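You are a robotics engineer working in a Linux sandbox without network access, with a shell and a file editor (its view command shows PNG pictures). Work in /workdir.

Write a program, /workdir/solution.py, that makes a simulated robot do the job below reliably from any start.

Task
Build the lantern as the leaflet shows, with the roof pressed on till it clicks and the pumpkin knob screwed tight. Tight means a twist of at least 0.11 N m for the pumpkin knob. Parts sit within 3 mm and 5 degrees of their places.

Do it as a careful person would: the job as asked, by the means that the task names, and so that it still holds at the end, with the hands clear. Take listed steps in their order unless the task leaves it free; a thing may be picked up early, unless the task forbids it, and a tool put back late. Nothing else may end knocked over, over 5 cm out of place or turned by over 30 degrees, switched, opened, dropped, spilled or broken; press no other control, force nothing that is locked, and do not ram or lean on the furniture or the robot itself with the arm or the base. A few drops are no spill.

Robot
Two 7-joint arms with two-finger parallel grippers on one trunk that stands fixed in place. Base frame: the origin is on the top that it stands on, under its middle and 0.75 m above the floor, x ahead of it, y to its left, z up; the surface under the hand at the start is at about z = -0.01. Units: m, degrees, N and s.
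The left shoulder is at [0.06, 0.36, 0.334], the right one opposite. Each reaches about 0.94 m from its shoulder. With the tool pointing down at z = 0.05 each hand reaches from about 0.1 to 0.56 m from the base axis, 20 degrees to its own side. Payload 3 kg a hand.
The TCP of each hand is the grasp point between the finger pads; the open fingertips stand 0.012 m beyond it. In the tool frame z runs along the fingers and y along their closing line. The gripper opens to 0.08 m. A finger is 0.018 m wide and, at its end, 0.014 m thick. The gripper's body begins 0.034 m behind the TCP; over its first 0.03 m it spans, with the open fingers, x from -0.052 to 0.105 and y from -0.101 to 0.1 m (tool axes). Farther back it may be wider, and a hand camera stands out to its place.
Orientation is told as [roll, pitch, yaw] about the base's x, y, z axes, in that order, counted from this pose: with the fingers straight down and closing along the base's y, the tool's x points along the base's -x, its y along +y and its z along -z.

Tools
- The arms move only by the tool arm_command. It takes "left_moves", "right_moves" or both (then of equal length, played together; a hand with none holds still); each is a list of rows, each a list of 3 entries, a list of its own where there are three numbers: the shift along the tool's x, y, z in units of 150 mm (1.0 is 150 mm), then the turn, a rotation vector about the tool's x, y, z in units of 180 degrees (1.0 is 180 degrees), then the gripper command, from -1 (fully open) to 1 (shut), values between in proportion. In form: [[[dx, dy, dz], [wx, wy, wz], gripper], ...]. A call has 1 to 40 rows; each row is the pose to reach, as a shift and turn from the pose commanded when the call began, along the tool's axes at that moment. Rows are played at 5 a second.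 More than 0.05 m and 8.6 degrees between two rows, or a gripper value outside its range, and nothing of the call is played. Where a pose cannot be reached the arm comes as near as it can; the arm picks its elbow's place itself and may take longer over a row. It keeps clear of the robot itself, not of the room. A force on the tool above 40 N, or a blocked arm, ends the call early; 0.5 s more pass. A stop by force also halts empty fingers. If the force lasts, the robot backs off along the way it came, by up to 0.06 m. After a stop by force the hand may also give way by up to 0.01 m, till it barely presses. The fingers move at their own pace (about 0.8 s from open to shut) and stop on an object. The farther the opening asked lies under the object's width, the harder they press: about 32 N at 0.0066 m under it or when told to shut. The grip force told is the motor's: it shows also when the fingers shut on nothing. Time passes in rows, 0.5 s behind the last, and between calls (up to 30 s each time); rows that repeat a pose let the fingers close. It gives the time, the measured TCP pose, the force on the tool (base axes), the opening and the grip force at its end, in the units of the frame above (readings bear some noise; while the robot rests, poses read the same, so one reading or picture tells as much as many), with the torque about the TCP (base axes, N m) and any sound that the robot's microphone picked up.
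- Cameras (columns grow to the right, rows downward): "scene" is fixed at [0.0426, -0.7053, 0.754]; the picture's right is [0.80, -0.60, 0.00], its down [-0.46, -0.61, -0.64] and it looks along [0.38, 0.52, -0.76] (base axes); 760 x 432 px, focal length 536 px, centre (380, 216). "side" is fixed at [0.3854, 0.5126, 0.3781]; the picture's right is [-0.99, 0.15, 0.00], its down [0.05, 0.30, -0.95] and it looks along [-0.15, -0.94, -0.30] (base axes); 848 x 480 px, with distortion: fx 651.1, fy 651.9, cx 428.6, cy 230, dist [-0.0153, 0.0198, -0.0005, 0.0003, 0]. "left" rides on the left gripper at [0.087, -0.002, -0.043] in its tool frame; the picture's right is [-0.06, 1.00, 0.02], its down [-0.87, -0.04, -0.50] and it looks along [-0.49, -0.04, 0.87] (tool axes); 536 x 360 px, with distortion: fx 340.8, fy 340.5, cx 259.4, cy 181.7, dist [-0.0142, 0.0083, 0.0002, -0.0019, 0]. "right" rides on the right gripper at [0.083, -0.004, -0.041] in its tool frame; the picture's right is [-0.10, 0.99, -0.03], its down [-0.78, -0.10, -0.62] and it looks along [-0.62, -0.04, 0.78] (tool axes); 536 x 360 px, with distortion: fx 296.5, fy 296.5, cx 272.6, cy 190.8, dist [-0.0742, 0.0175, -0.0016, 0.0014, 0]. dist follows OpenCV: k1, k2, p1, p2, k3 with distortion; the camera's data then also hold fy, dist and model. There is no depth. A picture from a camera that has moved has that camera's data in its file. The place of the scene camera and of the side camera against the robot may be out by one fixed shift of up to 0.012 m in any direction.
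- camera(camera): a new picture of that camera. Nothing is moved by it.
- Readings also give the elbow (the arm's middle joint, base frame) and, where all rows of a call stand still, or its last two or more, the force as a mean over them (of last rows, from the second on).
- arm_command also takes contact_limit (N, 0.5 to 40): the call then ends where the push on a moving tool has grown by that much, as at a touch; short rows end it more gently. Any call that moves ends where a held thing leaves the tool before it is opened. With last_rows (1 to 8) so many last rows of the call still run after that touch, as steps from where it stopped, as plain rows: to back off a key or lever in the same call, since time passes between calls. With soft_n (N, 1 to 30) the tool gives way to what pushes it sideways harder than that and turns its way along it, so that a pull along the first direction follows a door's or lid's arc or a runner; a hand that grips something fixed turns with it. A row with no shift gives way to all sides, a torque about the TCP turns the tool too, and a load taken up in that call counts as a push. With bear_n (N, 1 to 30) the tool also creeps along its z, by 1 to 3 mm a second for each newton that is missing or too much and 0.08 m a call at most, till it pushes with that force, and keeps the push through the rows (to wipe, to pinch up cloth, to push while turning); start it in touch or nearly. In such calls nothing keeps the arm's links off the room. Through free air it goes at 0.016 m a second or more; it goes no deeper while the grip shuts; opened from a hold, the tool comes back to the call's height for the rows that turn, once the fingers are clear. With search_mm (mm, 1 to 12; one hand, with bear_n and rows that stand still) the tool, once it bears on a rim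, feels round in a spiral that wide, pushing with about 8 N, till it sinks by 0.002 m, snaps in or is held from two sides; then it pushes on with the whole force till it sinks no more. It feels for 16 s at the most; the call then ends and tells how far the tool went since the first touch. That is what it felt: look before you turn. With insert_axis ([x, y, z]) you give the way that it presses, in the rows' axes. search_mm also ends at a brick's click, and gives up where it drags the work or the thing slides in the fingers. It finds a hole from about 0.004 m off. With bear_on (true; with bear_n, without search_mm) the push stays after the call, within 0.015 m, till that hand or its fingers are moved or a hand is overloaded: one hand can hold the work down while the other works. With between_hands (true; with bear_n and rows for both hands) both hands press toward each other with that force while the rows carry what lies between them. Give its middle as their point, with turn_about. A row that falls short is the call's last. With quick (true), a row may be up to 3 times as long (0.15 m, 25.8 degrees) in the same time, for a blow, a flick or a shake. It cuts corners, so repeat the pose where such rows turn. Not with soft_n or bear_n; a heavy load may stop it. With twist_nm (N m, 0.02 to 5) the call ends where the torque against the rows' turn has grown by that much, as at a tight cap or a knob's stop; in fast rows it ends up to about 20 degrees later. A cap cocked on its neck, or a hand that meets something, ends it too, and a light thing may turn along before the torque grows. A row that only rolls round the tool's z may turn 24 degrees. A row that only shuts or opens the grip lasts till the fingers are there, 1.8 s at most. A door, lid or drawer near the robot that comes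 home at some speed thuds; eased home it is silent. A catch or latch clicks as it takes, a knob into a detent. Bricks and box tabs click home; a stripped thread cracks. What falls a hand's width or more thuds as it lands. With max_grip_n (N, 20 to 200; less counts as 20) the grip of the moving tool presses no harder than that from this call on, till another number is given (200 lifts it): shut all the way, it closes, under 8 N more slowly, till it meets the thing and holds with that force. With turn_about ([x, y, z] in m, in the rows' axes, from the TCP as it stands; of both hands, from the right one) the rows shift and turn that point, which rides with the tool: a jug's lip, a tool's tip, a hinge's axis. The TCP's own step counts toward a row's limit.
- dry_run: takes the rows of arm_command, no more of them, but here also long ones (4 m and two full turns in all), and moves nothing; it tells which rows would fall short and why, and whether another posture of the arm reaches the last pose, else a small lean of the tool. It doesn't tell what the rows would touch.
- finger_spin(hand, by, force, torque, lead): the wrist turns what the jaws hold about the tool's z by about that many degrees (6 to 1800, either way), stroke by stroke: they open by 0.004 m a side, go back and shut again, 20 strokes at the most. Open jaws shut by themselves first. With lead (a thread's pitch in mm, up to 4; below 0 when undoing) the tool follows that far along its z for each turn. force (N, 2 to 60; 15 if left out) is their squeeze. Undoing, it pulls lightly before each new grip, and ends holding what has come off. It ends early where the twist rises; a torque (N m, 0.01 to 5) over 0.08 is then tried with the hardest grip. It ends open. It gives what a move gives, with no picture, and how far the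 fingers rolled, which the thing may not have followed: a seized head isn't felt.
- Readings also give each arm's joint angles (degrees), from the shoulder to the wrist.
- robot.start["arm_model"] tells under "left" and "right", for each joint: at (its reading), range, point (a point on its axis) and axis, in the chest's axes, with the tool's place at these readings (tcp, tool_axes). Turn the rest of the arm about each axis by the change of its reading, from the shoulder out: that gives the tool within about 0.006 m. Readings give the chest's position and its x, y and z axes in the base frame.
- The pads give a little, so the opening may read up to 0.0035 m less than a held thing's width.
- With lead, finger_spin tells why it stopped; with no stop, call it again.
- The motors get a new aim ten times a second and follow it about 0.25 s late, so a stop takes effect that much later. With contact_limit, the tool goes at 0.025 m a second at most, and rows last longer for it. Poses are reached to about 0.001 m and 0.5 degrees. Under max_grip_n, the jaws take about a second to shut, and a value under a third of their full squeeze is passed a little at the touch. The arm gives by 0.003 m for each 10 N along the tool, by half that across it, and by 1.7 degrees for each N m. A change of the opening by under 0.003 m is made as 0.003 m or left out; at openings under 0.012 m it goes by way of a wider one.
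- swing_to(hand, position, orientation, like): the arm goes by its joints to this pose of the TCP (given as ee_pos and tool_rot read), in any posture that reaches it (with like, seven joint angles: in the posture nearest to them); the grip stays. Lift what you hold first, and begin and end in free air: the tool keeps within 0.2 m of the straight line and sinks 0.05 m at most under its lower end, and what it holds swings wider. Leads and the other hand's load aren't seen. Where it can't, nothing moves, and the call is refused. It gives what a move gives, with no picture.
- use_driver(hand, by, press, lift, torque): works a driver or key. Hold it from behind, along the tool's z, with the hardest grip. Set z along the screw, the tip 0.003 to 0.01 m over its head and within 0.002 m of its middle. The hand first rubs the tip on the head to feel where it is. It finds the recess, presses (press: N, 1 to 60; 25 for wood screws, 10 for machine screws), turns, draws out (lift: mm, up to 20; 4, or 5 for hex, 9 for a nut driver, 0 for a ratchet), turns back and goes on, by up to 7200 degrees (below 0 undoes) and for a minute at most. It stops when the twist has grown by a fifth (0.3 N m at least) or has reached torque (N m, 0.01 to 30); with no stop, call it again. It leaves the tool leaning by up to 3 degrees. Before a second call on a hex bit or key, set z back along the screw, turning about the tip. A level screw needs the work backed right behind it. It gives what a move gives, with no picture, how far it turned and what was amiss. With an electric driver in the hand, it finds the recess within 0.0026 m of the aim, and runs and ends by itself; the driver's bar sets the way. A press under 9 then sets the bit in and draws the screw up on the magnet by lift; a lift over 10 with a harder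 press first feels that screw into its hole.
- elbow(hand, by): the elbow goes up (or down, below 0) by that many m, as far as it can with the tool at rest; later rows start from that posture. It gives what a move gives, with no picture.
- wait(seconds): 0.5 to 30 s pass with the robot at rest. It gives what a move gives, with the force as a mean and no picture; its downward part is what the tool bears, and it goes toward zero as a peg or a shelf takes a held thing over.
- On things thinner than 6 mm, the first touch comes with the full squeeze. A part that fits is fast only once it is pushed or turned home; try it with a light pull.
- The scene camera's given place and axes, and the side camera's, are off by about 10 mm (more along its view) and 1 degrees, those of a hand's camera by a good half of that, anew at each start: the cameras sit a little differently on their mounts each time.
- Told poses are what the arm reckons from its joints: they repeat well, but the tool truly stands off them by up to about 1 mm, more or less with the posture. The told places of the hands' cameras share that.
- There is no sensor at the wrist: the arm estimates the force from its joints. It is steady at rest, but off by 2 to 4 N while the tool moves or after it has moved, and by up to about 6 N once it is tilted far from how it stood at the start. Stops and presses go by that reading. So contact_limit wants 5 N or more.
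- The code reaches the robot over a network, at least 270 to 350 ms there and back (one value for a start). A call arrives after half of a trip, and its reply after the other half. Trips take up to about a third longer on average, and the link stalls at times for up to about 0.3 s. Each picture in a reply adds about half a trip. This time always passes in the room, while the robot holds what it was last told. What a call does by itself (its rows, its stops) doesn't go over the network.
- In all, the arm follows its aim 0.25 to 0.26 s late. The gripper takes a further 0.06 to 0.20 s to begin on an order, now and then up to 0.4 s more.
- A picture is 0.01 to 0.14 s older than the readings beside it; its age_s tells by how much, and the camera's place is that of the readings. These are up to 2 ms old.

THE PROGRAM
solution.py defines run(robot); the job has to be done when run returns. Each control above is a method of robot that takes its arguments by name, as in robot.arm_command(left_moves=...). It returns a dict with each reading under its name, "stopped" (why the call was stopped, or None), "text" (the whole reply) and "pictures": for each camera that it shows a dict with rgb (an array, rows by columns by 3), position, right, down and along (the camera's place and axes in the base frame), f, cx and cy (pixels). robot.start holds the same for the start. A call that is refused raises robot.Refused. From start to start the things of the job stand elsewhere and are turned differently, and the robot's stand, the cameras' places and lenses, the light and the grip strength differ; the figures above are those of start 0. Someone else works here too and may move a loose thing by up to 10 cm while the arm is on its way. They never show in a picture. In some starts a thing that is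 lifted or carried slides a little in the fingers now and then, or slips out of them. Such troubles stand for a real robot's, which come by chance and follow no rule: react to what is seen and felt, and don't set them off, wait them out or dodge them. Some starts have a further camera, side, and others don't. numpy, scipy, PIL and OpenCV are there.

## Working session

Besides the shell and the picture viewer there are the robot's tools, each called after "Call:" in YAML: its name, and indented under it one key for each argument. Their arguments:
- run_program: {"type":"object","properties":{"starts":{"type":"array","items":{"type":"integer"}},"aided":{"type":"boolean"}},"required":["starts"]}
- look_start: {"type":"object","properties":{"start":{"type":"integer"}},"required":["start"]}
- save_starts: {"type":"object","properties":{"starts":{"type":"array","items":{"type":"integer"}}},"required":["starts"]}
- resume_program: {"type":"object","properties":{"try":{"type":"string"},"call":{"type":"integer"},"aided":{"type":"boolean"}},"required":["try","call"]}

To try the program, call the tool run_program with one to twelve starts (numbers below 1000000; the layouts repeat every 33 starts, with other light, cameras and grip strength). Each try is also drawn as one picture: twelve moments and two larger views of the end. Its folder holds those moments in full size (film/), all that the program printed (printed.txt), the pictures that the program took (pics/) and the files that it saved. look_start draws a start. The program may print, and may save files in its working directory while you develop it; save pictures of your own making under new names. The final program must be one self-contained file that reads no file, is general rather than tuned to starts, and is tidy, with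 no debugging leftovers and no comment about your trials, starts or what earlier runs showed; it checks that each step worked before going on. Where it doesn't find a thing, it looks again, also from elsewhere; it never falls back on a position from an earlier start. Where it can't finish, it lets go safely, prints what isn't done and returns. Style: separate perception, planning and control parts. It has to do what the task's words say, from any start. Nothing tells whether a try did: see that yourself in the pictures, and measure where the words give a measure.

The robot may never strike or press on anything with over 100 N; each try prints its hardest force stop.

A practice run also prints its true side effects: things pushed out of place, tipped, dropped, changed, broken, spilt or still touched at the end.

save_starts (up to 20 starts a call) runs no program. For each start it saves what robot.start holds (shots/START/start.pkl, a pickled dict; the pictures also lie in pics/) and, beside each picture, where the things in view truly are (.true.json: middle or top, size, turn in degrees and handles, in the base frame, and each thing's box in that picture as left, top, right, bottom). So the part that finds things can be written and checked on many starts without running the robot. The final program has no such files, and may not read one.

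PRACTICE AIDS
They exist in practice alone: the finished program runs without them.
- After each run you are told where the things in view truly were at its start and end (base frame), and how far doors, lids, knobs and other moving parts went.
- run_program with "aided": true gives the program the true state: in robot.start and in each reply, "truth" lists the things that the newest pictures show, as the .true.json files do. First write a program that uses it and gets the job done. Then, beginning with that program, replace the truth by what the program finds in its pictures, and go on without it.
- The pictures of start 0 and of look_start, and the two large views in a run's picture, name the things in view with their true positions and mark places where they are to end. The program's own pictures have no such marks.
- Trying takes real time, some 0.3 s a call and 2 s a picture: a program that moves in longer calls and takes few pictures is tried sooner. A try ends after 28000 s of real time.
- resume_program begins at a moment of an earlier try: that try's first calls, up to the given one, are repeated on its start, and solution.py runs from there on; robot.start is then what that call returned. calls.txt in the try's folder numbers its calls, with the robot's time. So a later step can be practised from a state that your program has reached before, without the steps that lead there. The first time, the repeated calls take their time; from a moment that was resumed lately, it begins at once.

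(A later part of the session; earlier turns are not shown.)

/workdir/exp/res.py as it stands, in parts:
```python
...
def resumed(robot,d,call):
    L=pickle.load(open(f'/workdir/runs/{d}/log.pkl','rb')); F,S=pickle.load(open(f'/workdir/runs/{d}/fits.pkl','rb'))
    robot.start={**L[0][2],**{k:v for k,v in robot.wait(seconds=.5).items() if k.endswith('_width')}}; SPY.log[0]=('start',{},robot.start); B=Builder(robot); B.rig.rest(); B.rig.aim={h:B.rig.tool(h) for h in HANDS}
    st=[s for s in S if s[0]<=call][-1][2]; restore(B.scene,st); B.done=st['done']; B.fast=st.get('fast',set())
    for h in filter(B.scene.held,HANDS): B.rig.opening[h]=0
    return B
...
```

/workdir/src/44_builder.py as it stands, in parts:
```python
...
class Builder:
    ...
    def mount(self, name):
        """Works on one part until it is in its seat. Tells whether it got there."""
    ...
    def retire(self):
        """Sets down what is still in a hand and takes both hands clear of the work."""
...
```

```bash
cd /workdir && ls && cat mk && ls src exp && wc -l src/* && cat exp/res.py && cat exp/x4.py
```

```text
__pycache__
crop.py
crop2.py
dg
e1.py
ed.py
exp
fy.py
g0.py
g1.py
g2.py
g3.py
g4.py
k2.py
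k3.py
last
lay.py
lib.py
lib2.py
mk
mont.py
nr.py
old
ov.py
p5
par
pics
pics.py
pr
rp.py
runs
sb
seg
sh
shots
sl.py
solution.py
src
start0
sw.py
sw2.py
sw3.py
sw4.py
sw5.py
sw6.py
sw7.py
swP.npy
t1.py
t10.py
t11.py
t12.py
t13.py
t14.py
t15.py
t16.py
t17.py
t18.py
t19.py
t2.py
t20.py
t21.py
t22.py
t23.py
t24.py
t24b.py
t24c.py
t25.py
t26.py
t27.py
t28.py
t29.py
t3.py
t30.py
t31.py
t32.py
t33.py
t34.py
t35.py
t36.py
t37.py
t38.py
t39.py
t4.py
t40.py
t41.py
t5.py
t5lib.py
t6.py
t7.py
t8.py
t9.py
top.py
tr.py
v
why.py
zm.py
#!/bin/bash
# mk [extra files]: builds solution.py from src plus extras; without extras, the DEBUG lines are left out
cd /workdir
if [ $# = 0 ]; then cat src/*.py | grep -v '^ *DEBUG(' > solution.py; else cat src/*.py "$@" > solution.py; fi
python3 -m py_compile solution.py
exp:
base.py
dev.py
e1.py
e2.py
e3.py
fit2.py
k1.py
k4.py
k5.py
quiet.py
res.py
s1.py
s2.py
swingtest.py
x1.py
x2.py
x3.py
x4.py
x9.py

src:
00_head.py
10_shapes.py
12_parts.py
14_kinematics.py
15_robot.py
20_view.py
22_belief.py
24_search.py
25_fallen.py
26_relief.py
28_scene.py
30_space.py
31_grasps.py
32_planner.py
40_rig.py
42_mover.py
44_builder.py
   126 src/00_head.py
   114 src/10_shapes.py
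    53 src/12_parts.py
    98 src/14_kinematics.py
   117 src/15_robot.py
   114 src/20_view.py
   135 src/22_belief.py
   131 src/24_search.py
   123 src/25_fallen.py
    84 src/26_relief.py
   189 src/28_scene.py
   155 src/30_space.py
   117 src/31_grasps.py
   327 src/32_planner.py
   103 src/40_rig.py
   166 src/42_mover.py
   457 src/44_builder.py
  2609 total

def restore(sc,st):
    sc.belief=Belief(st['poses'],st['parents'],st['cov']); sc.stances,sc.homes=dict(st['stances']),dict(st['homes']); c=st['clutter']; sc.clutter=np.pad(c,((0,0),(0,4-c.shape[1]))); sc.serial=itertools.count(10000)
    sc.mapped=len(c)>0; sc.missing=list(st.get('missing',[])); sc.fallen=set(st.get('fallen',[])); sc.held_width=st.get('held_width',WIDTHS[(sc.belief.children('grip')+['knob'])[0]])
def resumed(robot,d,call):
    L=pickle.load(open(f'/workdir/runs/{d}/log.pkl','rb')); F,S=pickle.load(open(f'/workdir/runs/{d}/fits.pkl','rb'))
    robot.start={**L[0][2],**{k:v for k,v in robot.wait(seconds=.5).items() if k.endswith('_width')}}; SPY.log[0]=('start',{},robot.start); B=Builder(robot); B.rig.rest(); B.rig.aim={h:B.rig.tool(h) for h in HANDS}
    st=[s for s in S if s[0]<=call][-1][2]; restore(B.scene,st); B.done=st['done']; B.fast=st.get('fast',set())
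    for h in filter(B.scene.held,HANDS): B.rig.opening[h]=0
    return B
def T(name):
    t=[t for t in SPY.camera(camera='scene').get('truth',[])+SPY.camera(camera='left').get('truth',[]) if t['name']==name]; print('TRUTH',t[:1]); return t[0] if t else None

def _run(robot):
    B=resumed(robot,'045_start236',121); B.scene.lose('yellow pane'); B.PATIENCE=4
    B.mount('yellow pane'); print(B.done)
    b=B.scene.belief
    for p in PANES: print(p,b.parents[p],b.place(p).round(3).tolist())
```

```bash
cd /workdir && cat src/44_builder.py
```

```text
def rim_of(name):
    """Points round the part's foot, in its frame."""
    half = SHAPES[name].high
    return np.array([(half[0], 0, 0), (-half[0], 0, 0), (0, half[1], 0), (0, -half[1], 0)])


def nearest_alike(name, place, now):
    """Of the poses in which the part looks as it does in the place, the one nearest to its present pose."""
    spin = yaw_of(inverse(place) @ now)
    return place @ pose(rot=turn(2, spin - wrap(spin, 2 * np.pi / SYMMETRY[name]) * (SYMMETRY[name] < 24)))


class Builder:
    """The steps of the job."""

    RUN_UP = nudge(spread(6, 6, 0, 1.5, 1.5, 2))
    POISE, PROBE = 0.0025, 0.004
    MOST_STEPS, MOST_SWEEPS = 140, 25  # for each part, and for the whole job
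    AIMS = [nudge(spread(x, y, 0, yaw=yaw)) for x, y, yaw in
            ((0, 0, 0), (0, 0, 0), (0, 0.5, 0), (0, -0.5, 0), (0.7, 0, 0), (-0.7, 0, 0), (0, 0, 0.8), (0, 0, -0.8))]

    def __init__(self, robot):
        self.rig, self.scene = Rig(robot), Scene()
        self.planner = Planner(self.rig.arms, self.scene)
        self.mover = Mover(self.rig, self.scene, self.planner)
        self.watcher = Watcher(self.mover)
        self.done, self.fast, self.drags, self.tries = [], set(), 0, 0
        self.stopovers, self.upper_side = [], UP

    def holding(self, hand, width):
        return max(width - 0.005, 0.4 * width) < self.rig.width(hand) < width + 0.0025

    def check_grip(self, hand, name):
        if not self.holding(hand, self.scene.held_width):
            self.mover.note(hand)
            DEBUG("slip", name, self)
            self.scene.lose(name)
            self.rig.grip(hand, opening_for(self.scene.held_width))
            raise Setback(f"the {name} slipped out of the fingers")

    def confirm(self, hands, *names):
        """Looks at the parts. What has moved is noted for a search, and the step starts afresh."""
        scene = self.scene
        for name in self.watcher.look(hands, *names):
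            if name == names[0] and scene.excuse and scene.belief.parents[name] not in ("grip", "table"):
                scene.lose(name)
            scene.miss(name)
            scene.excuse = min(scene.excuse + 0.5, 1)
            raise Setback(f"the {name} was not where it had been")

    def check_way(self, hand, planned, *poses):
        if not self.rig.can_go(hand, *poses):
            self.planner.refused[hand].append(planned)
            raise Setback(f"the {hand} arm cannot go on from this posture")

    def approach(self, move):
        """Brings the fingers to the part, with two looks at it on the way in. Tells whether nothing was in the way."""
        rig, scene, hand, name = self.rig, self.scene, move.hand, move.name
        rig.grip(hand, opening_for(move.width))
        planned = scene.place(name) @ move.grasp
        offered = scene.held(other(hand))
        measure = self.watcher.look if offered and scene.excuse else self.confirm
        if not offered:
            self.mover.travel(hand, move.postures)
        elif not self.mover.visit(hand, move.postures[:1]):
            self.planner.refused[hand].append(planned)
            raise NoWay(f"the {hand} hand finds no way to the other")
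        for distance in (NEAR, 0):
            measure([hand], name)
            tool = scene.place(name) @ move.grasp
            if gap(tool, planned)[0] > 0.008 or gap(tool, planned)[1] > 12 * DEG:
                raise Setback(f"the {name} has shifted")
            if distance:
                self.check_way(hand, planned, backed(tool, distance), tool)
            elbow = rig.elbow(hand)
            touched = rig.go(hand, backed(tool, distance), step=0.005, contact_limit=10)
            if touched or scene.caution < 1 and np.linalg.norm(rig.elbow(hand) - elbow) > 0.12:
                self.planner.refused[hand].append(planned)
                return False
        return True

    def touch_down(self, hand):
        """Lowers the hand by a millimetre at a time until it bears on something. Tells whether it does."""
        rig, forces = self.rig, []
        while len(forces) < 2 * HOVER / MM:
            rig.go(hand, shifted(rig.aim[hand], -MM * UP), hold=3)
            forces.append(rig.force(hand)[2])
            if forces[-1] > forces[0] + 2.5:
                return True
        return False

    def seize(self, move):
        """Closes the fingers on a part or, for a move with no width, sets their tips on it."""
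        rig, hand = self.rig, move.hand
        if self.approach(move):
            rig.grip(hand, 0)
            if self.holding(hand, move.width) if move.width else self.touch_down(hand):
                return
            rig.grip(hand, opening_for(move.width))
        rig.go(hand, backed(rig.aim[hand], 2 * NEAR))
        self.scene.miss(move.name)
        raise Setback(f"the {hand} hand did not get hold of the {move.name}")

    def pick(self, move):
        self.seize(move)
        self.upper_side = self.scene.place(move.name)[2, :3]
        self.scene.take(move.hand, move.name, move.grasp, move.width)
        raised = shifted(self.rig.aim[move.hand], HOP * UP)
        self.rig.go(move.hand, raised, backed(raised, APPROACH - HOP), step=0.008)
        self.scene.caution, self.tries = 1.0, 0
        self.check_grip(move.hand, move.name)

    def hand_over(self, give, take):
        """Passes the held part into the other hand."""
        rig, scene, name = self.rig, self.scene, give.name
        self.mover.travel(give.hand, give.postures[::-1])
        self.check_grip(give.hand, name)
        scene.unsettle(name)
        self.watcher.look([give.hand], name)
        scene.unsettle(name, 0.5)
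        self.seize(take)
        scene.take(take.hand, name, inverse(scene.place(name)) @ rig.aim[take.hand], take.width)
        self.tries = 0
        rig.grip(give.hand, opening_for(give.width))
        rig.go(give.hand, backed(rig.aim[give.hand], APPROACH), step=0.008)

    def let_go(self, move):
        self.rig.grip(move.hand, min(move.width + 0.013, opening_for(move.width)))
        raised = shifted(self.rig.aim[move.hand], HOP * UP)
        self.rig.go(move.hand, raised, backed(raised, RETREAT))

    def drag(self, move):
        """Slides a part over the table, together with what it stands in."""
        rig, scene, hand = self.rig, self.scene, move.hand
        carrier, shift = scene.base_of(move.name), (move.place - scene.place(move.name))[:3, 3]
        self.seize(move)
        self.drags += 1
        start = rig.tool(hand)
        rig.go(hand, shifted(rig.aim[hand], shift), step=0.003, contact_limit=22)
        scene.belief.poses[carrier] = shifted(scene.belief.poses[carrier], (rig.tool(hand) - start)[:3, 3] * (1, 1, 0))
        for part in scene.belief.children(carrier):
            scene.unsettle(part)
        self.let_go(move)
        scene.caution = 1.0
        if carrier == move.name:
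            scene.lose(carrier)
        else:
            self.confirm([hand], move.name)

    def put_aside(self, move):
        """Sets the held part on the table."""
        rig, scene, hand, name = self.rig, self.scene, move.hand, move.name
        self.mover.travel(hand, move.postures)
        self.check_grip(hand, name)
        self.check_way(hand, move.place @ move.grasp, move.place @ move.grasp)
        scene.unsettle(name)
        self.watcher.look([hand], name)
        tool = move.place @ scene.grasp(name)
        if not rig.go(hand, shifted(tool, 0.02 * UP), shifted(tool, 0.005 * UP), step=0.005, contact_limit=10):
            rig.go(hand, tool, step=0.001, contact_limit=10)
        scene.leave(name, "table", inverse(scene.belief.place("table")) @ move.place)
        if name in scene.fallen:
            scene.miss(name)
        self.let_go(move)

    def watch_joint(self, move):
        """Brings the other hand's camera to where it sees the part meet its seat from a second side."""
        mouth = shifted(move.place, (HANDLING[move.name].entry + self.POISE) * UP)
        tool, arm = mouth @ move.grasp, self.rig.arms[move.hand]
        own_side = unit(tool[:3, 0] * (1, 1, 0))
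        rolls = np.outer(STROKE if move.name == "knob" else 0, np.eye(7)[6])
        poised = arm.follow(move.postures[-1:], tool[None])[0] + rolls
        helper, busy = other(move.hand), np.vstack([self.rig.joints(move.hand), move.postures, poised])
        rise = {"candle": 0.5, "roof": 0.25, "knob": 0.25}.get(move.name, 0.45)
        targets = apply(mouth, rim_of(move.name) * (0.5 if move.name == "roof" else 1))

        def wish(outward):
            return 4 * ramp(abs(outward @ own_side), 0.45, 1) + 5 * ramp(abs(outward[:, 2] - rise), 0.1, 0.6)

        postures = self.planner.viewpoints(helper, self.rig.joints(helper), busy, targets, 0.19, wish)
        return [move.hand] + [helper] * self.mover.visit(helper, postures)

    def misfit(self, name, height=0.0, offset=pose()):
        """The pose at that height over the part's seat, and the way from the rim of its foot to there."""
        now = self.scene.belief.place(name)
        goal = nearest_alike(name, shifted(self.scene.seat(name) @ offset, height * UP), now)
        return goal, apply(goal, rim_of(name)) - apply(now, rim_of(name))

    def heights(self, name):
        """How high the rim of the part's foot is over its seat."""
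        return -self.misfit(name)[1][:, 2]

    def seated(self, name):
        goal, off = self.misfit(name)
        return (np.hypot(*off.mean(0)[:2]) < 2.5 * MM and self.heights(name).mean() < 2.5 * MM
                and gap(goal, self.scene.belief.place(name))[1] < 4.5 * DEG)

    def review(self, hand, name, eyes, slip):
        """Measures the held part and the one that takes it afresh."""
        self.check_grip(hand, name)
        self.scene.unsettle(name, slip)
        self.scene.unsettle(SEATS[name][0], 0.2 * slip)
        self.confirm(eyes, name, SEATS[name][0])

    def line_up(self, hand, name, eyes, offset):
        """Poises the part just over its seat. Each try runs up the same way, so that the joints' friction repeats."""
        rig, height = self.rig, HANDLING[name].entry + self.POISE
        for attempt in range(7):
            goal, off = self.misfit(name, height + 0.004 * (attempt == 0), offset)
            DEBUG("misfit", name, off)
            if attempt > 1 and np.hypot(*off.T[:2]).max() < (0.16 + 0.03 * attempt) * MM and abs(off[:, 2]).max() < MM:
                return
            tool = goal @ inverse(self.scene.belief.place(name)) @ rig.aim[hand]
            tool = blend(rig.aim[hand], tool, 1 if attempt < 2 or abs(off).max() > 1.5 * MM else 0.65)
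            run_up = shifted(tool @ self.RUN_UP, 0.016 * UP)
            if rig.go(hand, run_up, shifted(tool, 0.008 * UP), tool, step=0.005, hold=2, contact_limit=12):
                rig.go(hand, shifted(rig.aim[hand], HOP * UP), step=0.005)
                raise Setback(f"the {name} met something on the way to its seat")
            self.review(hand, name, eyes, 0.1)

    def sink(self, hand, name, height, **options):
        return self.rig.go(hand, shifted(self.rig.aim[hand], (height - self.heights(name).mean()) * UP), **options)

    def insert(self, hand, name, eyes):
        """Brings the held part into its seat, and tells whether it could. Later tries aim a little to the sides."""
        rig, entry = self.rig, HANDLING[name].entry
        drive_home = {"roof": self.press, "knob": self.start_thread}.get(name, self.lower)
        for offset in self.AIMS:
            self.line_up(hand, name, eyes, offset)
            poised = rig.aim[hand]
            self.sink(hand, name, entry - self.PROBE, step=0.002, hold=2)
            self.review(hand, name, eyes, 0.5)
            DEBUG("depth", name, self.misfit(name, entry)[1])
            if self.heights(name).max() < entry - 1.5 * MM and drive_home(hand, name, eyes):
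                return True
            rig.go(hand, shifted(poised, 0.004 * UP), step=0.004)
            self.review(hand, name, eyes, 1)
        return False

    def lower(self, hand, name, eyes):
        """Slides the part down its seat. Tells whether it got there."""
        for _ in range(4):
            before = self.heights(name).mean()
            if not self.sink(hand, name, 0.7 * MM, step=0.004, contact_limit=14):
                return True
            self.review(hand, name, eyes, 1)
            if self.heights(name).mean() > before - 0.003:
                break
        return self.heights(name).max() < 0.002

    def press(self, hand, name, eyes):
        """Presses the roof on, harder and harder. Tells whether it clicked."""
        rig = self.rig
        rig.clicked = False
        seated = shifted(rig.aim[hand], -self.heights(name).mean() * UP)
        for depth in np.arange(0.002, 0.016, 0.002):
            if rig.go(hand, shifted(seated, -depth * UP), step=0.002, hold=2) or rig.clicked:
                break
        rig.go(hand, shifted(rig.aim[hand], rig.force(hand)[2] * rig.GIVE * UP), step=0.003)
        if rig.clicked:
            self.fast.add(name)
        return rig.clicked

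    def start_thread(self, hand, name, eyes):
        """Gives the knob its first turn."""
        axis = pose(self.scene.belief.place(name)[:3, 3])
        return not self.rig.go(hand, axis @ pose(rot=turn(2, STROKE[-1])) @ inverse(axis) @ self.rig.aim[hand])

    def stroke(self, hand, name, eyes, middle):
        """Turns the knob on by one grip, in short steps near its seat. Tells whether the lantern turned along."""
        rig, scene, height = self.rig, self.scene, max(self.heights(name).mean(), 0)
        angles = STROKE if height < 2.2 * MM else STROKE[[0, -1]]
        heights = height + LEAD * (angles - angles[0]) * (4 if height > 4.8 * MM else 1)
        tools = pose(scene.seat(name)[:3, 3] + np.outer(heights, UP), turn(2, angles)) @ middle
        rig.grip(hand, opening_for(WIDTHS[name]))
        rig.go(hand, tools[0])
        rig.grip(hand, 0)
        if not self.holding(hand, WIDTHS[name]):
            raise Setback(f"the {name} came off its stud")
        for tool, angle in zip(tools[1:], np.diff(angles)):
            rig.go(hand, tool, hold=2)
            scene.lower(name, -LEAD * angle)
            along = scene.turned_along(self.watcher.views(*eyes), angle)
            DEBUG("stroke", self.heights(name)[:1], round(along / DEG, 1), rig.reading[hand + "_torque"][2])
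            if along < -3 * DEG:
                return True
        return False

    def screw(self, move, eyes):
        """Runs the knob down and on until the whole lantern turns with it, or the fingers slip round it.

        Either takes at least twice the twist that is asked for.
        """
        yaw = yaw_of(move.place @ move.grasp @ pose(rot=TOOL_DOWN))
        middle = upright(0, 0, 0, yaw) @ plain_grasp(move.name)
        for _ in range(28):
            if self.stroke(move.hand, move.name, eyes, middle):
                break
        if self.heights(move.name).mean() < 2 * MM:
            self.fast.add(move.name)

    def fit(self, move):
        """Takes the held part to its seat and leaves it there; a knob that is on its stud is screwed on."""
        scene, hand, name = self.scene, move.hand, move.name
        (carrier, local), planned = SEATS[name], move.place @ move.grasp
        self.mover.travel(hand, move.postures)
        self.check_way(hand, planned, planned)
        eyes = self.watch_joint(move)
        if scene.held(hand):
            self.review(hand, name, eyes, 1)
            if not self.insert(hand, name, eyes):
                self.planner.refused[hand].append(planned)
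                raise Setback(f"the {name} does not go into its seat")
            scene.leave(name, carrier, shifted(local, self.heights(name).mean() * (name == "knob") * UP))
        else:
            self.confirm(eyes, name)
        try:
            if name == "knob":
                self.screw(move, eyes)
        finally:
            self.let_go(move)
        self.confirm(eyes, name)
        if not self.finished(name):
            raise Setback(f"the {name} is not seated")
        self.done.append(name)

    def finished(self, name):
        DEBUG("seated", name, self.misfit(name)[1])
        return self.seated(name) and (name in self.fast or name not in ("roof", "knob"))

    def unload(self, hand):
        """Sets down a part that cannot be fitted: a pane in the holder, anything else as it lay before."""
        scene, planner, name = self.scene, self.planner, self.scene.held(hand)
        move = (planner.stopover(hand, scene.free_slots() if name in PANES else [], [pose()])
                or planner.stopover(hand, planner.free_spots(name), [laid_down(name, pose(), self.upper_side)]))
        if move:
            scene.fallen.add(name)
            self.put_aside(move)
        else:
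            scene.dare_more()

    def deliver(self, hand, name):
        """Fits the held part or, where the grasp is not right for that, sets it down or hands it over."""
        scene, planner, move = self.scene, self.planner, None
        self.check_grip(hand, name)
        if self.tries > (4 if name in PANES else 2):
            scene.fallen.add(name)
        if scene.held_width == WIDTHS[name]:
            move = planner.set_down(hand, name, WIDTHS[name], scene.grasp(name), scene.seat(name), True)
        if price(move) > 8 or self.stopovers or name in scene.fallen:
            spots, self.stopovers = [] if name in PANES else self.stopovers + planner.free_spots(name), []
            if aside := planner.stopover(hand, spots, attitudes(name, scene.grasp(name))):
                return self.put_aside(aside)
            if name not in ("roof", "knob") and (meeting := planner.handover(hand, name)):
                DEBUG("plan", "handover", *meeting)
                return self.hand_over(*meeting)
        if not move:
            self.unload(hand)
            raise Setback(f"the {hand} hand cannot bring the {name} to its seat")
        self.tries += 1
        return self.fit(move)

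    def rework(self, name):
        """Has another look at a part that has been left in its seat, and sets right what is amiss."""
        scene, planner = self.scene, self.planner
        scene.unsettle(name)
        scene.miss(name)
        self.watcher.relocate("frame")
        if self.finished(name):
            self.done.append(name)
        elif name == "knob" and (move := planner.return_to(name)):
            self.fit(move)
        elif name == "roof" and name in self.fast and (move := planner.retrieve(name)):
            self.seize(move)
            self.press(move.hand, name, [move.hand])
            self.let_go(move)
        else:
            self.fetch(name)

    def fetch(self, name):
        """Picks the part up, or first makes room for that."""
        scene, planner = self.scene, self.planner
        if self.drags < 10 and (shove := planner.shove(name)):
            DEBUG("plan", "shove", shove)
            return self.drag(shove)
        move = planner.transfer(name, scene.place(name), scene.seat(name))
        relay = planner.relay(name) if price(move) > 4 and name not in PANES else None
        self.stopovers = [relay.place] if price(relay) + 1 < price(move) else []
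        move = relay if self.stopovers else move
        if not move and planner.transfer(name, None, scene.seat(name)):
            move = planner.retrieve(name)
        DEBUG("plan", name, move, relay)
        if move:
            return self.pick(move)
        if scene.caution:
            scene.dare_more()
        else:
            self.watcher.survey()
            if name in scene.fallen:
                scene.miss(name)
        raise Setback(f"neither hand has room to get the {name} to its seat")

    def advance(self, name):
        """Does the next thing that brings the part nearer to its seat."""
        scene = self.scene
        hand = next(filter(scene.held, HANDS), None)
        if not scene.mapped:
            self.watcher.survey()
        elif scene.missing:
            self.watcher.relocate(scene.missing[0])
        elif hand:
            self.deliver(hand, name)
        elif scene.belief.parents[name] == SEATS[name][0]:
            self.rework(name)
        else:
            self.fetch(name)

    def mount(self, name):
        """Works on one part until it is in its seat. Tells whether it got there."""
        self.drags = self.scene.excuse = 0
        for _ in range(self.MOST_STEPS):
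            DEBUG("step", name, self)
            try:
                self.advance(name)
            except Setback as setback:
                print("Setback:", setback)
            if name in self.done or self.watcher.sweeps >= self.MOST_SWEEPS:
                break
        return name in self.done

    def build(self):
        for hand in HANDS:
            tool = self.rig.aim[hand]
            self.rig.go(hand, shifted(tool, max(0.42 - tool[2, 3], 0) * UP), step=0.03)
        for name in SEATS:
            if not self.mount(name):
                break

    def retire(self):
        """Sets down what is still in a hand and takes both hands clear of the work."""
        for hand in filter(self.scene.held, 3 * HANDS):
            with suppress(Setback):
                self.unload(hand)
        for hand in HANDS:
            with suppress(Setback):
                self.mover.draw_back(hand)


def run(robot):
    builder = Builder(robot)
    try:
        builder.build()
    except Exception as error:
        print("The work had to stop:", repr(error))
    builder.retire()
    left_over = [name for name in SEATS if name not in builder.done]
    print("Not fitted: " + ", ".join(left_over) if left_over else "The lantern is built.")
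```

```bash
cd /workdir && cat src/32_planner.py; cat exp/dev.py; cat sb
```

```text
# A hand holds the named part with the grasp and brings it to the place; the postures start with a hover.
Move = namedtuple("Move", "cost hand name width grasp place postures")
HOPELESS = 20  # the cost of a move for which there is no way


def cheapest(moves):
    return min(filter(None, moves), key=lambda move: move.cost, default=None)


def price(move, most=np.inf):
    return most if move is None else min(move.cost, most)


def batches(costs, size):
    """Slices of growing length through rising costs, each with its least cost."""
    start, most = 0, 16 * size
    while start < len(costs):
        yield costs[start], slice(start, start + size)
        start, size = start + size, min(2 * size, most)


def best_move(name, grips, place, judge):
    """The cheapest move with one of the grips, or None. The judge gives costs and postures for a hand and holds."""
    best = None
    for (least, batch), hand in itertools.product(batches(grips.costs, 1), HANDS):
        if least > price(best):
            break
        costs, postures = judge(hand, grips.tools[batch])
        costs += grips.costs[batch, None]
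        k = np.unravel_index(costs.argmin(), costs.shape)
        if costs[k] < price(best):
            best = Move(costs[k], hand, name, grips.width, grips.tools[batch][k], place, postures[k])
    return best


class Planner:
    """Chooses hands, grasps, postures and points of view."""

    def __init__(self, arms, scene):
        self.arms, self.scene = arms, scene
        self.refused = {hand: [] for hand in HANDS}
        shapes = np.array([(0, -25, 0, -115, 0, 95, 0), (0, -10, 0, -50, 0, 80, 0)]) * DEG
        self.parks = {hand: np.array([shape + np.eye(7)[0] * arm.outward * bearing * DEG
                                      for shape in shapes for bearing in (0, 25, 50, 75, 100)])
                      for hand, arm in arms.items()}

    def space(self, hand, opening, other_q=None, without=(), wary=False):
        """The room for one arm and its load; with no posture given, the other arm is expected to make way."""
        arm, neighbour, scene = self.arms[hand], self.arms[other(hand)], self.scene
        fixed, held = [POLE, neighbour.foot], scene.held(hand)
        if other_q is not None:
            fixed.append(neighbour.balls(other_q).reshape(-1, 4) + (0, 0, 0, 0.01))
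        load = carried(inverse(scene.grasp(held)), SHAPES[held].balls) if held and held not in without else []
        plates = [arm.plate, neighbour.plate] if scene.caution else []
        points = np.vstack([scene.obstacles([held, *without], wary), POLE_FOOT.skin, *plates])
        return Space(arm, opening, load, points, scene.level() if scene.mapped else TALLEST,
                     np.vstack(fixed), np.vstack([arm.keep_out, neighbour.keep_out]))

    def room_between(self, hand, postures, other_postures):
        """The gap between a run of postures of the hand's arm and each of the other arm's postures."""
        balls = self.arms[hand].balls(postures)
        return np.stack([between(balls, rest).min(-1) for rest in self.arms[other(hand)].balls(other_postures)], -1)

    def resting_postures(self, hand, q, other_postures):
        """The postures in which the arm is out of the other's way, best first."""
        parks = self.parks[hand]
        costs = (3 * crowding(self.room_between(other(hand), other_postures, parks), 0.02, 0.15)
                 + 0.3 * np.linalg.norm(parks - q, axis=1))
        return parks[np.argsort(costs)[:np.isfinite(costs).sum()]]

    def _reach(self, hand, space, track, roll=0.0):
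        tracks = np.stack(track, -3)
        flat = tracks.reshape((-1,) + tracks.shape[-3:])
        costs, postures = space.reach(flat, roll)
        live = np.isfinite(costs)
        costs[live] += crowding(self.room_between(hand, postures[live], self.parks[other(hand)]).max(-1), 0.025, 0.07)
        for tool in self.refused[hand]:
            costs += 8 * ramp(np.linalg.norm((flat[:, -1] - tool) * (1, 1, 1, 15), axis=(1, 2)), 0.5, 0)
        return costs.reshape(tracks.shape[:-3]), postures.reshape(tracks.shape[:-2] + (7,))

    def _picks(self, hand, space, name, source, holds):
        tools = source @ holds
        costs, postures = self._reach(hand, space, [backed(tools, APPROACH), backed(tools, NEAR),
                                                    shifted(tools, HOP * UP), tools])
        live = np.isfinite(costs) & (tools[..., 2, 2] > -0.999) & (name not in PANES)
        for distance in (NEAR, APPROACH):
            swept = carried(shifted(source, HOP * UP - distance * tools[live, :3, 2]), SHAPES[name].balls)
            costs[live] += crowding(space.gaps(swept).min(-1), -0.003, 0.005)
        return costs, postures

    def _placings(self, hand, space, name, tools, final):
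        screwed = final and name == "knob"
        track = [shifted(tools, share * HANDLING[name].lift * UP) for share in (1, 0.4, 0)]
        costs, postures = self._reach(hand, space, track, screwed * (STROKE[0] + 10 * DEG))
        if final and name == "candle":
            eyes = (inverse(self.scene.place("frame")) @ tools @ self.arms[hand].bracket)[..., :3, 3]
            costs += 2 * SHAPES["frame"].hides(0.03 * UP, eyes.reshape(-1, 3)).reshape(costs.shape)
        if final and name in ("roof", "knob"):
            square = (tools[..., 2, 2] < -np.cos(7 * DEG))
            costs += np.where(square, 0, np.inf if screwed else 4)
        if screwed:
            costs += crowding(space.hand_room(tools[..., None, :, :] @ pose(rot=turn(2, STROKE))).min(-1), 0.003, 0.025)
        return costs, postures

    def _arrivals(self, hand, space, name, goal, holds, final=True):
        """The cost of setting the part down with each of the holds, turned in the best of the ways that look alike."""
        costs = self._placings(hand, space, name, goal @ holds, final)[0]
        return np.tile(costs.reshape(len(costs), SYMMETRY[name], -1).min(1), SYMMETRY[name])

    def transfer(self, name, source, goal, final=True, grips=None):
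        """The best way to take the part at the source and set it down at the goal; either may be left out."""
        grips = grips or grasps(name)
        spaces = {hand: self.space(hand, opening_for(grips.width), without=[name]) for hand in HANDS}
        if name == "knob" and final and goal is not None:
            grips = Grips(grips.width, grips.costs[:1], grips.tools[:1])

        def judge(hand, holds):
            costs, postures = np.zeros(holds.shape[:2]), np.zeros(holds.shape[:2])
            if source is not None:
                costs, postures = self._picks(hand, spaces[hand], name, source, holds)
            live = np.isfinite(costs).any(1)
            if goal is not None and live.any():
                costs[live] += self._arrivals(hand, spaces[hand], name, goal, holds[live], final)
            return costs, postures

        return best_move(name, grips, goal, judge)

    def retrieve(self, name):
        """The best way to get the part into a hand at all."""
        best = None
        for grips in (grasps(name), *makeshift_grasps(name)):
            if grips.costs[0] < price(best):
                best = cheapest([best, self.transfer(name, self.scene.place(name), None, grips=grips)])
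        return best

    def set_down(self, hand, name, width, grasp, place, final, attitude=pose()):
        """The best way for the hand to have the part at the place with that grasp, or None."""
        turns, space = place @ spins(SYMMETRY[name]), self.space(hand, width + 0.01, without=[name])
        goals = turns @ attitude
        costs, postures = self._placings(hand, space, name, goals @ grasp, final)
        if name == "knob" and lean_of(attitude) > DEG:
            costs += 3 * self._reach(hand, space, [turns @ righting_grip(attitude)])[0].clip(0, 6)
        k = costs.argmin()
        return Move(costs[k], hand, name, width, grasp, goals[k], postures[k]) if costs[k] < np.inf else None

    def stopover(self, hand, spots, choices):
        """The move that sets the held part on a spot, in the first of the attitudes that will do; or None."""
        scene, name = self.scene, self.scene.held(hand)
        for attitude in choices:
            moves = filter(None, (self.set_down(hand, name, scene.held_width, scene.grasp(name), spot, False, attitude)
                                  for spot in spots))
            if move := cheapest(moves) if lean_of(attitude) > DEG else next(moves, None):
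                return move
        return None

    def return_to(self, name):
        """The best way for a hand to go on working on a part that is in its seat, or None."""
        seat = self.scene.seat(name)
        return cheapest(self.set_down(hand, name, WIDTHS[name], plain_grasp(name), seat, True) for hand in HANDS)

    def floor_plan(self, without):
        """All that stands on the table but for one thing, as seen from above."""
        feet = [arm.shoulder + 0.08 * spins(48)[:, :3, 0] for arm in self.arms.values()]
        return cKDTree(np.vstack([self.scene.obstacles([without]), POLE_FOOT.skin, *feet])[:, :2])

    def free_spots(self, name, count=8):
        """Places where the part could stand clear of everything and is easy to reach."""
        spots = table_grid([(0.1, -0.75), (0.46, 0.3)], 0.01, self.scene.level()).reshape(-1, 3)
        room = self.floor_plan(name).query(spots[:, :2])[0] - np.linalg.norm(SHAPES[name].skin[:, :2], axis=1).max()
        reaches = np.array([np.linalg.norm((spots - arm.shoulder)[:, :2], axis=1) for arm in self.arms.values()])
        cost = crowding(room, 0.01, 0.07) + crowding(reaches.min(0), 0.2, 0.34) + ramp(reaches.max(0), 0.68, 0.79)
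        chosen = []
        while len(chosen) < count and np.isfinite(cost).any():
            chosen.append(spots[cost.argmin()])
            cost[np.linalg.norm(spots - chosen[-1], axis=1) < 0.07] = np.inf
        return [pose(spot) for spot in chosen]

    def relay(self, name):
        """The best way to bring the part to a free spot from which it can be fitted."""
        source, seat = self.scene.place(name), self.scene.seat(name)
        best, pick = None, price(self.transfer(name, source, None))
        onward = [(price(self.transfer(name, spot, seat)), spot) for spot in self.free_spots(name) if pick < np.inf]
        for cost, spot in sorted(onward, key=lambda entry: entry[0]):
            if cost + pick + 1 < price(best):
                move = self.transfer(name, source, spot, False)
                if cost + price(move) < price(best):
                    best = move._replace(cost=cost + move.cost)
        return best

    def _meeting(self, name, holds):
        """Moves that bring the hands to the part in the air, each hand with its (width, grasp); or None."""
        wrists = [backed(holds[hand][1], 0.2)[:3, 3] for hand in HANDS]
        across, sideways = unit(wrists[0] - wrists[1]), np.array([0, 1.0, 0])
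        x, y, z, swivel, spin = mixes((0.28, 0.4), both_ways(0, 0.12), (0.22, 0.36),
                                      both_ways(0, 30), range(0, 360, 30))
        facing = rot_exp(np.pi * unit(across + sideways + 1e-6))
        places = (pose(np.column_stack([x, y, z]), turn(2, swivel * DEG) @ turn(1, spin * DEG) @ facing)
                  @ pose(-SHAPES[name].middle))
        costs, postures = 2 * z, {hand: np.zeros((len(z), 2, 7)) for hand in HANDS}
        for hand, (_, grasp) in holds.items():
            live = np.isfinite(costs)
            track = [backed(places[live] @ grasp, distance) for distance in (APPROACH, 0)]
            extra, postures[hand][live] = self._reach(hand, self.space(hand, 0.08, without=[name]), track)
            costs[live] += extra
        for k in np.argsort(costs)[:np.isfinite(costs).sum()]:
            pairs = itertools.permutations(self.arms[hand].balls(postures[hand][k]) for hand in HANDS)
            if min(between(one[:, :Arm.LINK_BALLS], two.reshape(-1, 4)).min() for one, two in pairs) > 0.04:
                return [Move(costs[k], hand, name, *holds[hand], places[k], postures[hand][k]) for hand in holds]
        return None

    def handover(self, giver, name):
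        """Moves of the giver and the taker that leave the part in a grasp for its seat, or else with its top free."""
        scene, taker, options = self.scene, other(giver), []
        held, opening = scene.grasp(name), opening_for(WIDTHS[name])
        giving = np.vstack([carried(backed(held, distance), self.arms[giver].gripper(opening_for(scene.held_width)))
                            for distance in (0, NEAR)])
        for last, grips in zip((True, False), (grasps(name), *makeshift_grasps(name))):
            rooms = [between(carried(backed(grips.tools, distance), self.arms[taker].gripper(opening)), giving)
                     for distance in (0, NEAR, APPROACH)]
            costs = grips.costs[:, None] + 3 * crowding(np.min(rooms, axis=0), 0.008, 0.03)
            live = np.isfinite(costs).any(1)
            if last and live.any():
                space = self.space(taker, opening, without=[name])
                costs[live] += self._arrivals(taker, space, name, scene.seat(name), grips.tools[live])
            elif not last:
                costs += 3 - grips.tools[..., 2, 2]
            options += [(costs[k], grips.tools[k]) for k in zip(*np.nonzero(costs < np.inf))]
        meetings = (self._meeting(name, {giver: (scene.held_width, held), taker: (WIDTHS[name], grasp)})
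                    for _, grasp in sorted(options, key=lambda option: option[0])[:10])
        return next(filter(None, meetings), None)

    def trouble(self, name):
        """How hard it is to get the part to its seat. A pane cannot be set down on the way, only handed over."""
        seat = self.scene.seat(name)
        direct = price(self.transfer(name, self.scene.place(name), seat)) if name in PANES else np.inf
        if direct < 8:
            return direct
        return min(direct, price(self.retrieve(name), HOPELESS) + 6 * (name in PANES)
                   + 2 * price(self.transfer(name, None, seat), HOPELESS))

    def _drag(self, carrier, handle, shift):
        """The best way to shift a thing, by itself or by a part that stands in it."""
        source = self.scene.place(handle)
        grips = sliding_grips(handle, source, unit(shift)) if handle == carrier else grasps(handle)
        spaces = {(hand, part): self.space(hand, opening_for(grips.width), without=[part])
                  for hand in HANDS for part in {carrier, handle}}

        def judge(hand, holds):
            tools = source @ holds
            track = [backed(tools, APPROACH), backed(shifted(tools, shift + HOP * UP), RETREAT),
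                     shifted(tools, shift), shifted(tools, shift / 2), tools]
            costs, postures = self._reach(hand, spaces[hand, carrier], track)
            return costs + crowding(spaces[hand, handle].hand_room(tools), 0.002, 0.025), postures

        return best_move(handle, grips, shifted(source, shift), judge)

    def _shifts(self, carrier, length):
        """Shifts that keep a thing clear of the others. The holder goes only lengthwise and stays near its place."""
        place = self.scene.belief.place(carrier)
        homeward = (self.scene.homes[carrier] - place[:3, 3]) * (1, 1, 0)
        if carrier == "holder":
            shifts = np.outer(both_ways(0.6, 1) * length, place[:3, 1])
            shifts = shifts[np.linalg.norm(shifts - homeward, axis=1) < 0.043]
        else:
            shifts = homeward * (carrier == "frame") + length * spins(8 if carrier == "frame" else 16)[:, :3, 0]
        plan, skin = self.floor_plan(carrier), apply(place, SHAPES[carrier].balls[:, :3])
        tracks = skin + np.linspace(0, 1, 4)[:, None, None] * shifts[:, None, None]
        close = ramp(plan.query(tracks[..., :2])[0], 0.012, 0)
        return shifts[np.all([(x <= x[:, :1] + 0.1).all(1) for x in (close.max(2), close.sum(2))], axis=0)]

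    def _eased(self, name, carrier, shift):
        """The trouble with the part after that shift of the carrier."""
        belief = self.scene.belief
        start, belief.poses[carrier] = belief.poses[carrier], shifted(belief.poses[carrier], shift)
        trouble, belief.poses[carrier] = self.trouble(name), start
        return trouble

    def shove(self, name):
        """A short drag of the part itself, the holder or the frame that makes the part much easier to fit, or None."""
        belief, now = self.scene.belief, self.trouble(name)
        pane, stuck = name in PANES, now >= HOPELESS
        slides = {"candle": now > 12, "knob": now > 12 and not self.scene.caution, "roof": False}.get(
            name, stuck and abs(belief.place(name)[2, 1]) > 0.8)
        stages = ([[(name, 0.04), (name, 0.06)], [(name, 0.1)]] * bool(slides and belief.parents[name] == "table")
                  + [[("holder", 0.04), ("frame", 0.036)]] * bool(now > (5 if pane else 9))
                  + [[("frame", 0.07)], [("frame", 0.11)]] * bool(stuck))
        handles = {"holder": belief.children("holder"), name: [name],
                   "frame": ["roof"] if "roof" in belief.children("frame") else belief.children("frame")}
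        for stage in stages:
            options = [(self._eased(name, carrier, shift), carrier, shift) for carrier, length in stage
                       if handles[carrier] for shift in self._shifts(carrier, length)]
            for trouble, carrier, shift in sorted(options, key=lambda option: option[0]):
                if trouble < now - (8 if stuck else 2):
                    move = cheapest(self._drag(carrier, handle, shift) for handle in handles[carrier])
                    if price(move) < now - 1:
                        return move
        return None

    def viewpoints(self, hand, q, other_postures, targets, distance, wish):
        """Postures from which the hand's camera sees the target points, best first.

        The wish gives a cost to each direction from the targets to the camera.
        """
        arm, middle = self.arms[hand], targets.mean(0)
        space = self.space(hand, 0.08, other_postures)
        bearing, rise, far = mixes(range(0, 360, 20), (14, 27, 42, 58, 75), (1, 1.3, 1.75))
        outward = (turn(2, bearing * DEG) @ turn(1, -rise * DEG))[:, :, 0]
        eyes = middle + distance * far[:, None] * outward
        rays = targets[:, None] + np.linspace(0.05, 0.9, 16)[:, None] * (eyes[:, None] - targets)[:, :, None]
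        rays = np.pad(rays, ((0, 0),) * 3 + ((0, 1),))
        neighbour = self.arms[other(hand)]
        bodies = np.vstack([neighbour.foot, neighbour.balls(other_postures[-1], neighbour.hand)])
        hidden = (between(rays, bodies) < 0.003) | (space.gaps(rays[:, :, 7:]).min(-1) < 0.007)
        merits = np.repeat(wish(outward) + 5 * hidden.mean(1) + 1.5 * (far - 1), 6)
        tools = (looking(eyes, middle, -UP)[:, None] @ spins(6) @ inverse(arm.bracket)).reshape(-1, 4, 4)
        merits += crowding(space.hand_room(tools), 0.02, space.PLENTY)
        order, found = np.argsort(merits)[:np.isfinite(merits).sum()], []
        for least, batch in batches(merits[order], 40):
            if sum(cost < least + 1 for cost, _ in found) >= 4:
                break
            costs, postures = space.reach(tools[order[batch], None])
            costs += merits[order[batch]] + 0.12 * np.linalg.norm(postures[:, 0] - q, axis=1)
            costs += crowding(space.arm_room(postures[:, 0]), 0.025, space.PLENTY)
            found += [entry for entry in zip(costs, postures[:, 0]) if entry[0] < np.inf]
        return [posture for _, posture in sorted(found, key=lambda entry: entry[0])[:6]]




import pickle, time, traceback
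np.set_printoptions(suppress=True,linewidth=220,precision=4)
class Spy:
    def __init__(s,r):
        s.r=r; s.start=r.start; s.Refused=r.Refused; s.log=[('start',{},r.start)]; s.fits=[]; s.states=[]; s.t0=time.process_time(); s.truth=r.start.get('truth')
    def __getattr__(s,n):
        def f(**k):
            try: r=getattr(s.r,n)(**k)
            except s.r.Refused as e:
                s.log.append((n,k,str(e))); print('  #',n,'REFUSED',str(e)[:300]); raise
            s.log.append((n,k,r)); h=k.get('hand') or k.get('camera') or ('left' if 'left_moves' in k else 'right' if 'right_moves' in k else None)
            if r.get('truth'): s.truth=r['truth']
            extra={a:b for a,b in r.items() if not a.startswith(('left_','right_','chest','left joints','right joints')) and a not in('text','pictures','truth','time','stops so far') and b}
            if n=='camera': print('  #%d'%(len(s.log)-1),n,h,'cpu %.0f'%(time.process_time()-s.t0))
            elif n=='dry_run': print('  #%d'%(len(s.log)-1),n,h,extra)
            elif h: print('  #%d'%(len(s.log)-1),n,h,r['time'],r[h+'_ee_pos'],r[h+'_tool_rot'],'q',np.round(r[h+'_joint angles']).astype(int),('dq %.0f'%abs(np.subtract(k['like'],r[h+'_joint angles'])).max() if 'like' in k else ''),'F',r[h+'_contact_force'],r[h+'_torque'][2],'g',r[h+'_gripper_width'],r[h+'_gripper_force'],extra or '')
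            elif extra: print('  #%d'%(len(s.log)-1),n,extra)
            return r
        return f
def DEBUG(kind,*a):
    n=len(SPY.log)-1
    if kind=='update':
        views,b,tally,names=a
        print('  update',' '.join('%s%s=%s'%('*'*(p in names),p.split()[0],'+'.join('%d/%d~%d'%tuple(c) for c in (t if len(t)<3 else [t.sum(0)]))) for p,t in tally.items() if t[:,1].sum()>10 or p in names))
        SPY.fits.append((n,dict(b.poses),dict(b.parents),[(v.hand,v.stance) for v in views]))
    elif kind=='chosen': SPY.fits.append((n,dict(a[1].poses),dict(a[1].parents),[(v.hand,v.stance) for v in a[0]]))
    elif kind=='find': print('  find',a[0],np.sort(a[1])[::-1][:4].round(2))
    elif kind=='plan': print('  PLAN',a[0],[m and (m.hand,m.name.split()[0],round(float(m.cost),1),round(m.width/MM),(m.grasp[:3,3]/MM).round().tolist(),m.grasp[:3,2].round(1).tolist(),(m.postures[-1]/DEG).round().astype(int).tolist()) for m in a[1:]])
    elif kind=='slip':
        sc=a[1].scene; SPY.wait(seconds=1.5); r=SPY.camera(camera='scene')
        T=[t for t in (r.get('truth') or []) if t['name'].endswith({'knob':'pumpkin knob'}.get(a[0],a[0]))]
        print('SLIP',a[0],(sc.belief.place(a[0])[:3,3]/MM).round()); print('  truth',T[:1])
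    elif kind=='step':
        print('STEP',a[0],'at',n,'cpu %.0f'%(time.process_time()-SPY.t0)); s=a[1].scene
        SPY.states.append((n,a[0],dict(poses=dict(s.belief.poses),parents=dict(s.belief.parents),cov=s.belief.cov.copy(),stances=dict(s.stances),clutter=s.clutter,homes=dict(s.homes),done=list(a[1].done),missing=list(s.missing),fallen=set(s.fallen),held_width=s.held_width,fast=set(a[1].fast))))
    else: print('  '+kind,*[(x/MM).round(2).tolist() if isinstance(x,np.ndarray) else x for x in a])
_run=run
def run(robot):
    global SPY
    SPY=Spy(robot)
    try: _run(SPY)
    except Exception: print('CRASH',traceback.format_exc())
    finally:
        for n,k,r in SPY.log:
            if isinstance(r,dict):
                for p in (r.get('pictures') or {}).values():
                    if p['rgb'].ndim==3: p['rgb']=cv2.imencode('.jpg',p['rgb'],[cv2.IMWRITE_JPEG_QUALITY,95,cv2.IMWRITE_JPEG_SAMPLING_FACTOR,cv2.IMWRITE_JPEG_SAMPLING_FACTOR_444])[1].ravel()
        pickle.dump(SPY.log,open('log.pkl','wb')); pickle.dump((SPY.fits,SPY.states),open('fits.pkl','wb')); print(' '*4000)
#!/bin/bash
for d in runs/0$1_*; do echo "== ${d#runs/}: $(grep -h "^Setback\|^CRASH\|^The \|^Not fit" $d/printed.txt | sed 's/^Setback: //' | cut -c1-70 | uniq -c | head -14 | sed 's/^ *//' | tr '\n' '|')"; done
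```

```bash
cd /workdir && cat > exp/x4.py <<'EOF'

def _run(robot):
    B=resumed(robot,'048_start256',466)
    B.mount('knob'); B.retire(); print(B.done)
EOF
./mk exp/dev.py exp/res.py exp/x4.py; sed -n 464,470p runs/048_start256/calls.txt | cut -c1-150; grep -n "^STEP knob" runs/048_start256/printed.txt | head -12
```

```text
464 831.0 s arm_command
465 834.3 s arm_command
429:STEP knob at 376 cpu 52
446:STEP knob at 391 cpu 111
449:STEP knob at 392 cpu 112
455:STEP knob at 395 cpu 112
476:STEP knob at 417 cpu 117
479:STEP knob at 417 cpu 173
482:STEP knob at 417 cpu 229
506:STEP knob at 439 cpu 333
520:STEP knob at 454 cpu 337
534:STEP knob at 466 cpu 363
536:STEP knob at 466 cpu 364
538:STEP knob at 466 cpu 366
```

Call:
resume_program:
  try: "048_start256"
  call: 466
  aided: true

```text
refused: call: 1 to 465 in that try
```

Call:
resume_program:
  try: "048_start256"
  call: 465
  aided: true

```text
start 256: the program ran to its end; ended at 835 s after 2 calls; force stops 1, the hardest at 40 N; side effects: lantern knob is still touched; picture: runs/049_start256/film.png
truly, at the start (base frame, m): lantern frame middle [0.339, -0.249, 0.043], turned 168.0 degrees; battery candle middle [0.229, -0.331, 0.033], turned -124.0 degrees; orange pane middle [0.355, -0.514, 0.042], turned -5.0 degrees; green pane middle [0.368, -0.376, 0.042], turned 175.0 degrees; purple pane middle [0.364, -0.422, 0.042], turned 175.0 degrees; yellow pane middle [0.359, -0.472, 0.042], turned -5.0 degrees; lantern roof middle [0.349, -0.099, 0.028], turned -97.0 degrees; pumpkin knob middle [0.11, -0.25, 0.012], turned 106.0 degrees; thumb knob middle [0.47, 0.027, 0.017], turned 34.0 degrees; green spider leg middle [0.378, 0.091, 0.03], turned -97.0 degrees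; sweet dish middle [0.485, 0.122, 0.012], turned 83.0 degrees; green spider leg middle [0.337, 0.096, 0.03], turned -97.0 degrees; pane holder middle [0.361, -0.447, 0.006], turned 175.0 degrees; lantern leaflet middle [0.587, -0.277, 0.13], turned -91.0 degrees; green leg holder middle [0.319, 0.126, 0.01], turned -97.0 degrees; skeleton arm middle [0.2, -0.627, 0.093], turned -97.0 degrees
truly, at the end (base frame, m): lantern frame middle [0.339, -0.248, 0.043], turned 168.0 degrees; battery candle middle [0.339, -0.249, 0.047], turned -47.0 degrees; orange pane middle [0.328, -0.295, 0.05], turned -12.0 degrees; green pane middle [0.386, -0.258, 0.05], turned -102.0 degrees; purple pane middle [0.349, -0.201, 0.05], turned 168.0 degrees; yellow pane middle [0.292, -0.238, 0.05], turned 78.0 degrees; lantern roof middle [0.339, -0.248, 0.113], turned -102.0 degrees; green spider leg middle [0.337, 0.096, 0.03], turned -97.0 degrees; green leg holder middle [0.319, 0.126, 0.01], turned -97.0 degrees; green spider leg middle [0.378, 0.091, 0.03], turned -97.0 degrees; thumb knob middle [0.47, 0.027, 0.017], turned 34.0 degrees; pane holder middle [0.361, -0.448, 0.006], turned 174.0 degrees; skull middle [-0.025, -0.562, 0.02], turned -147.0 degrees
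```

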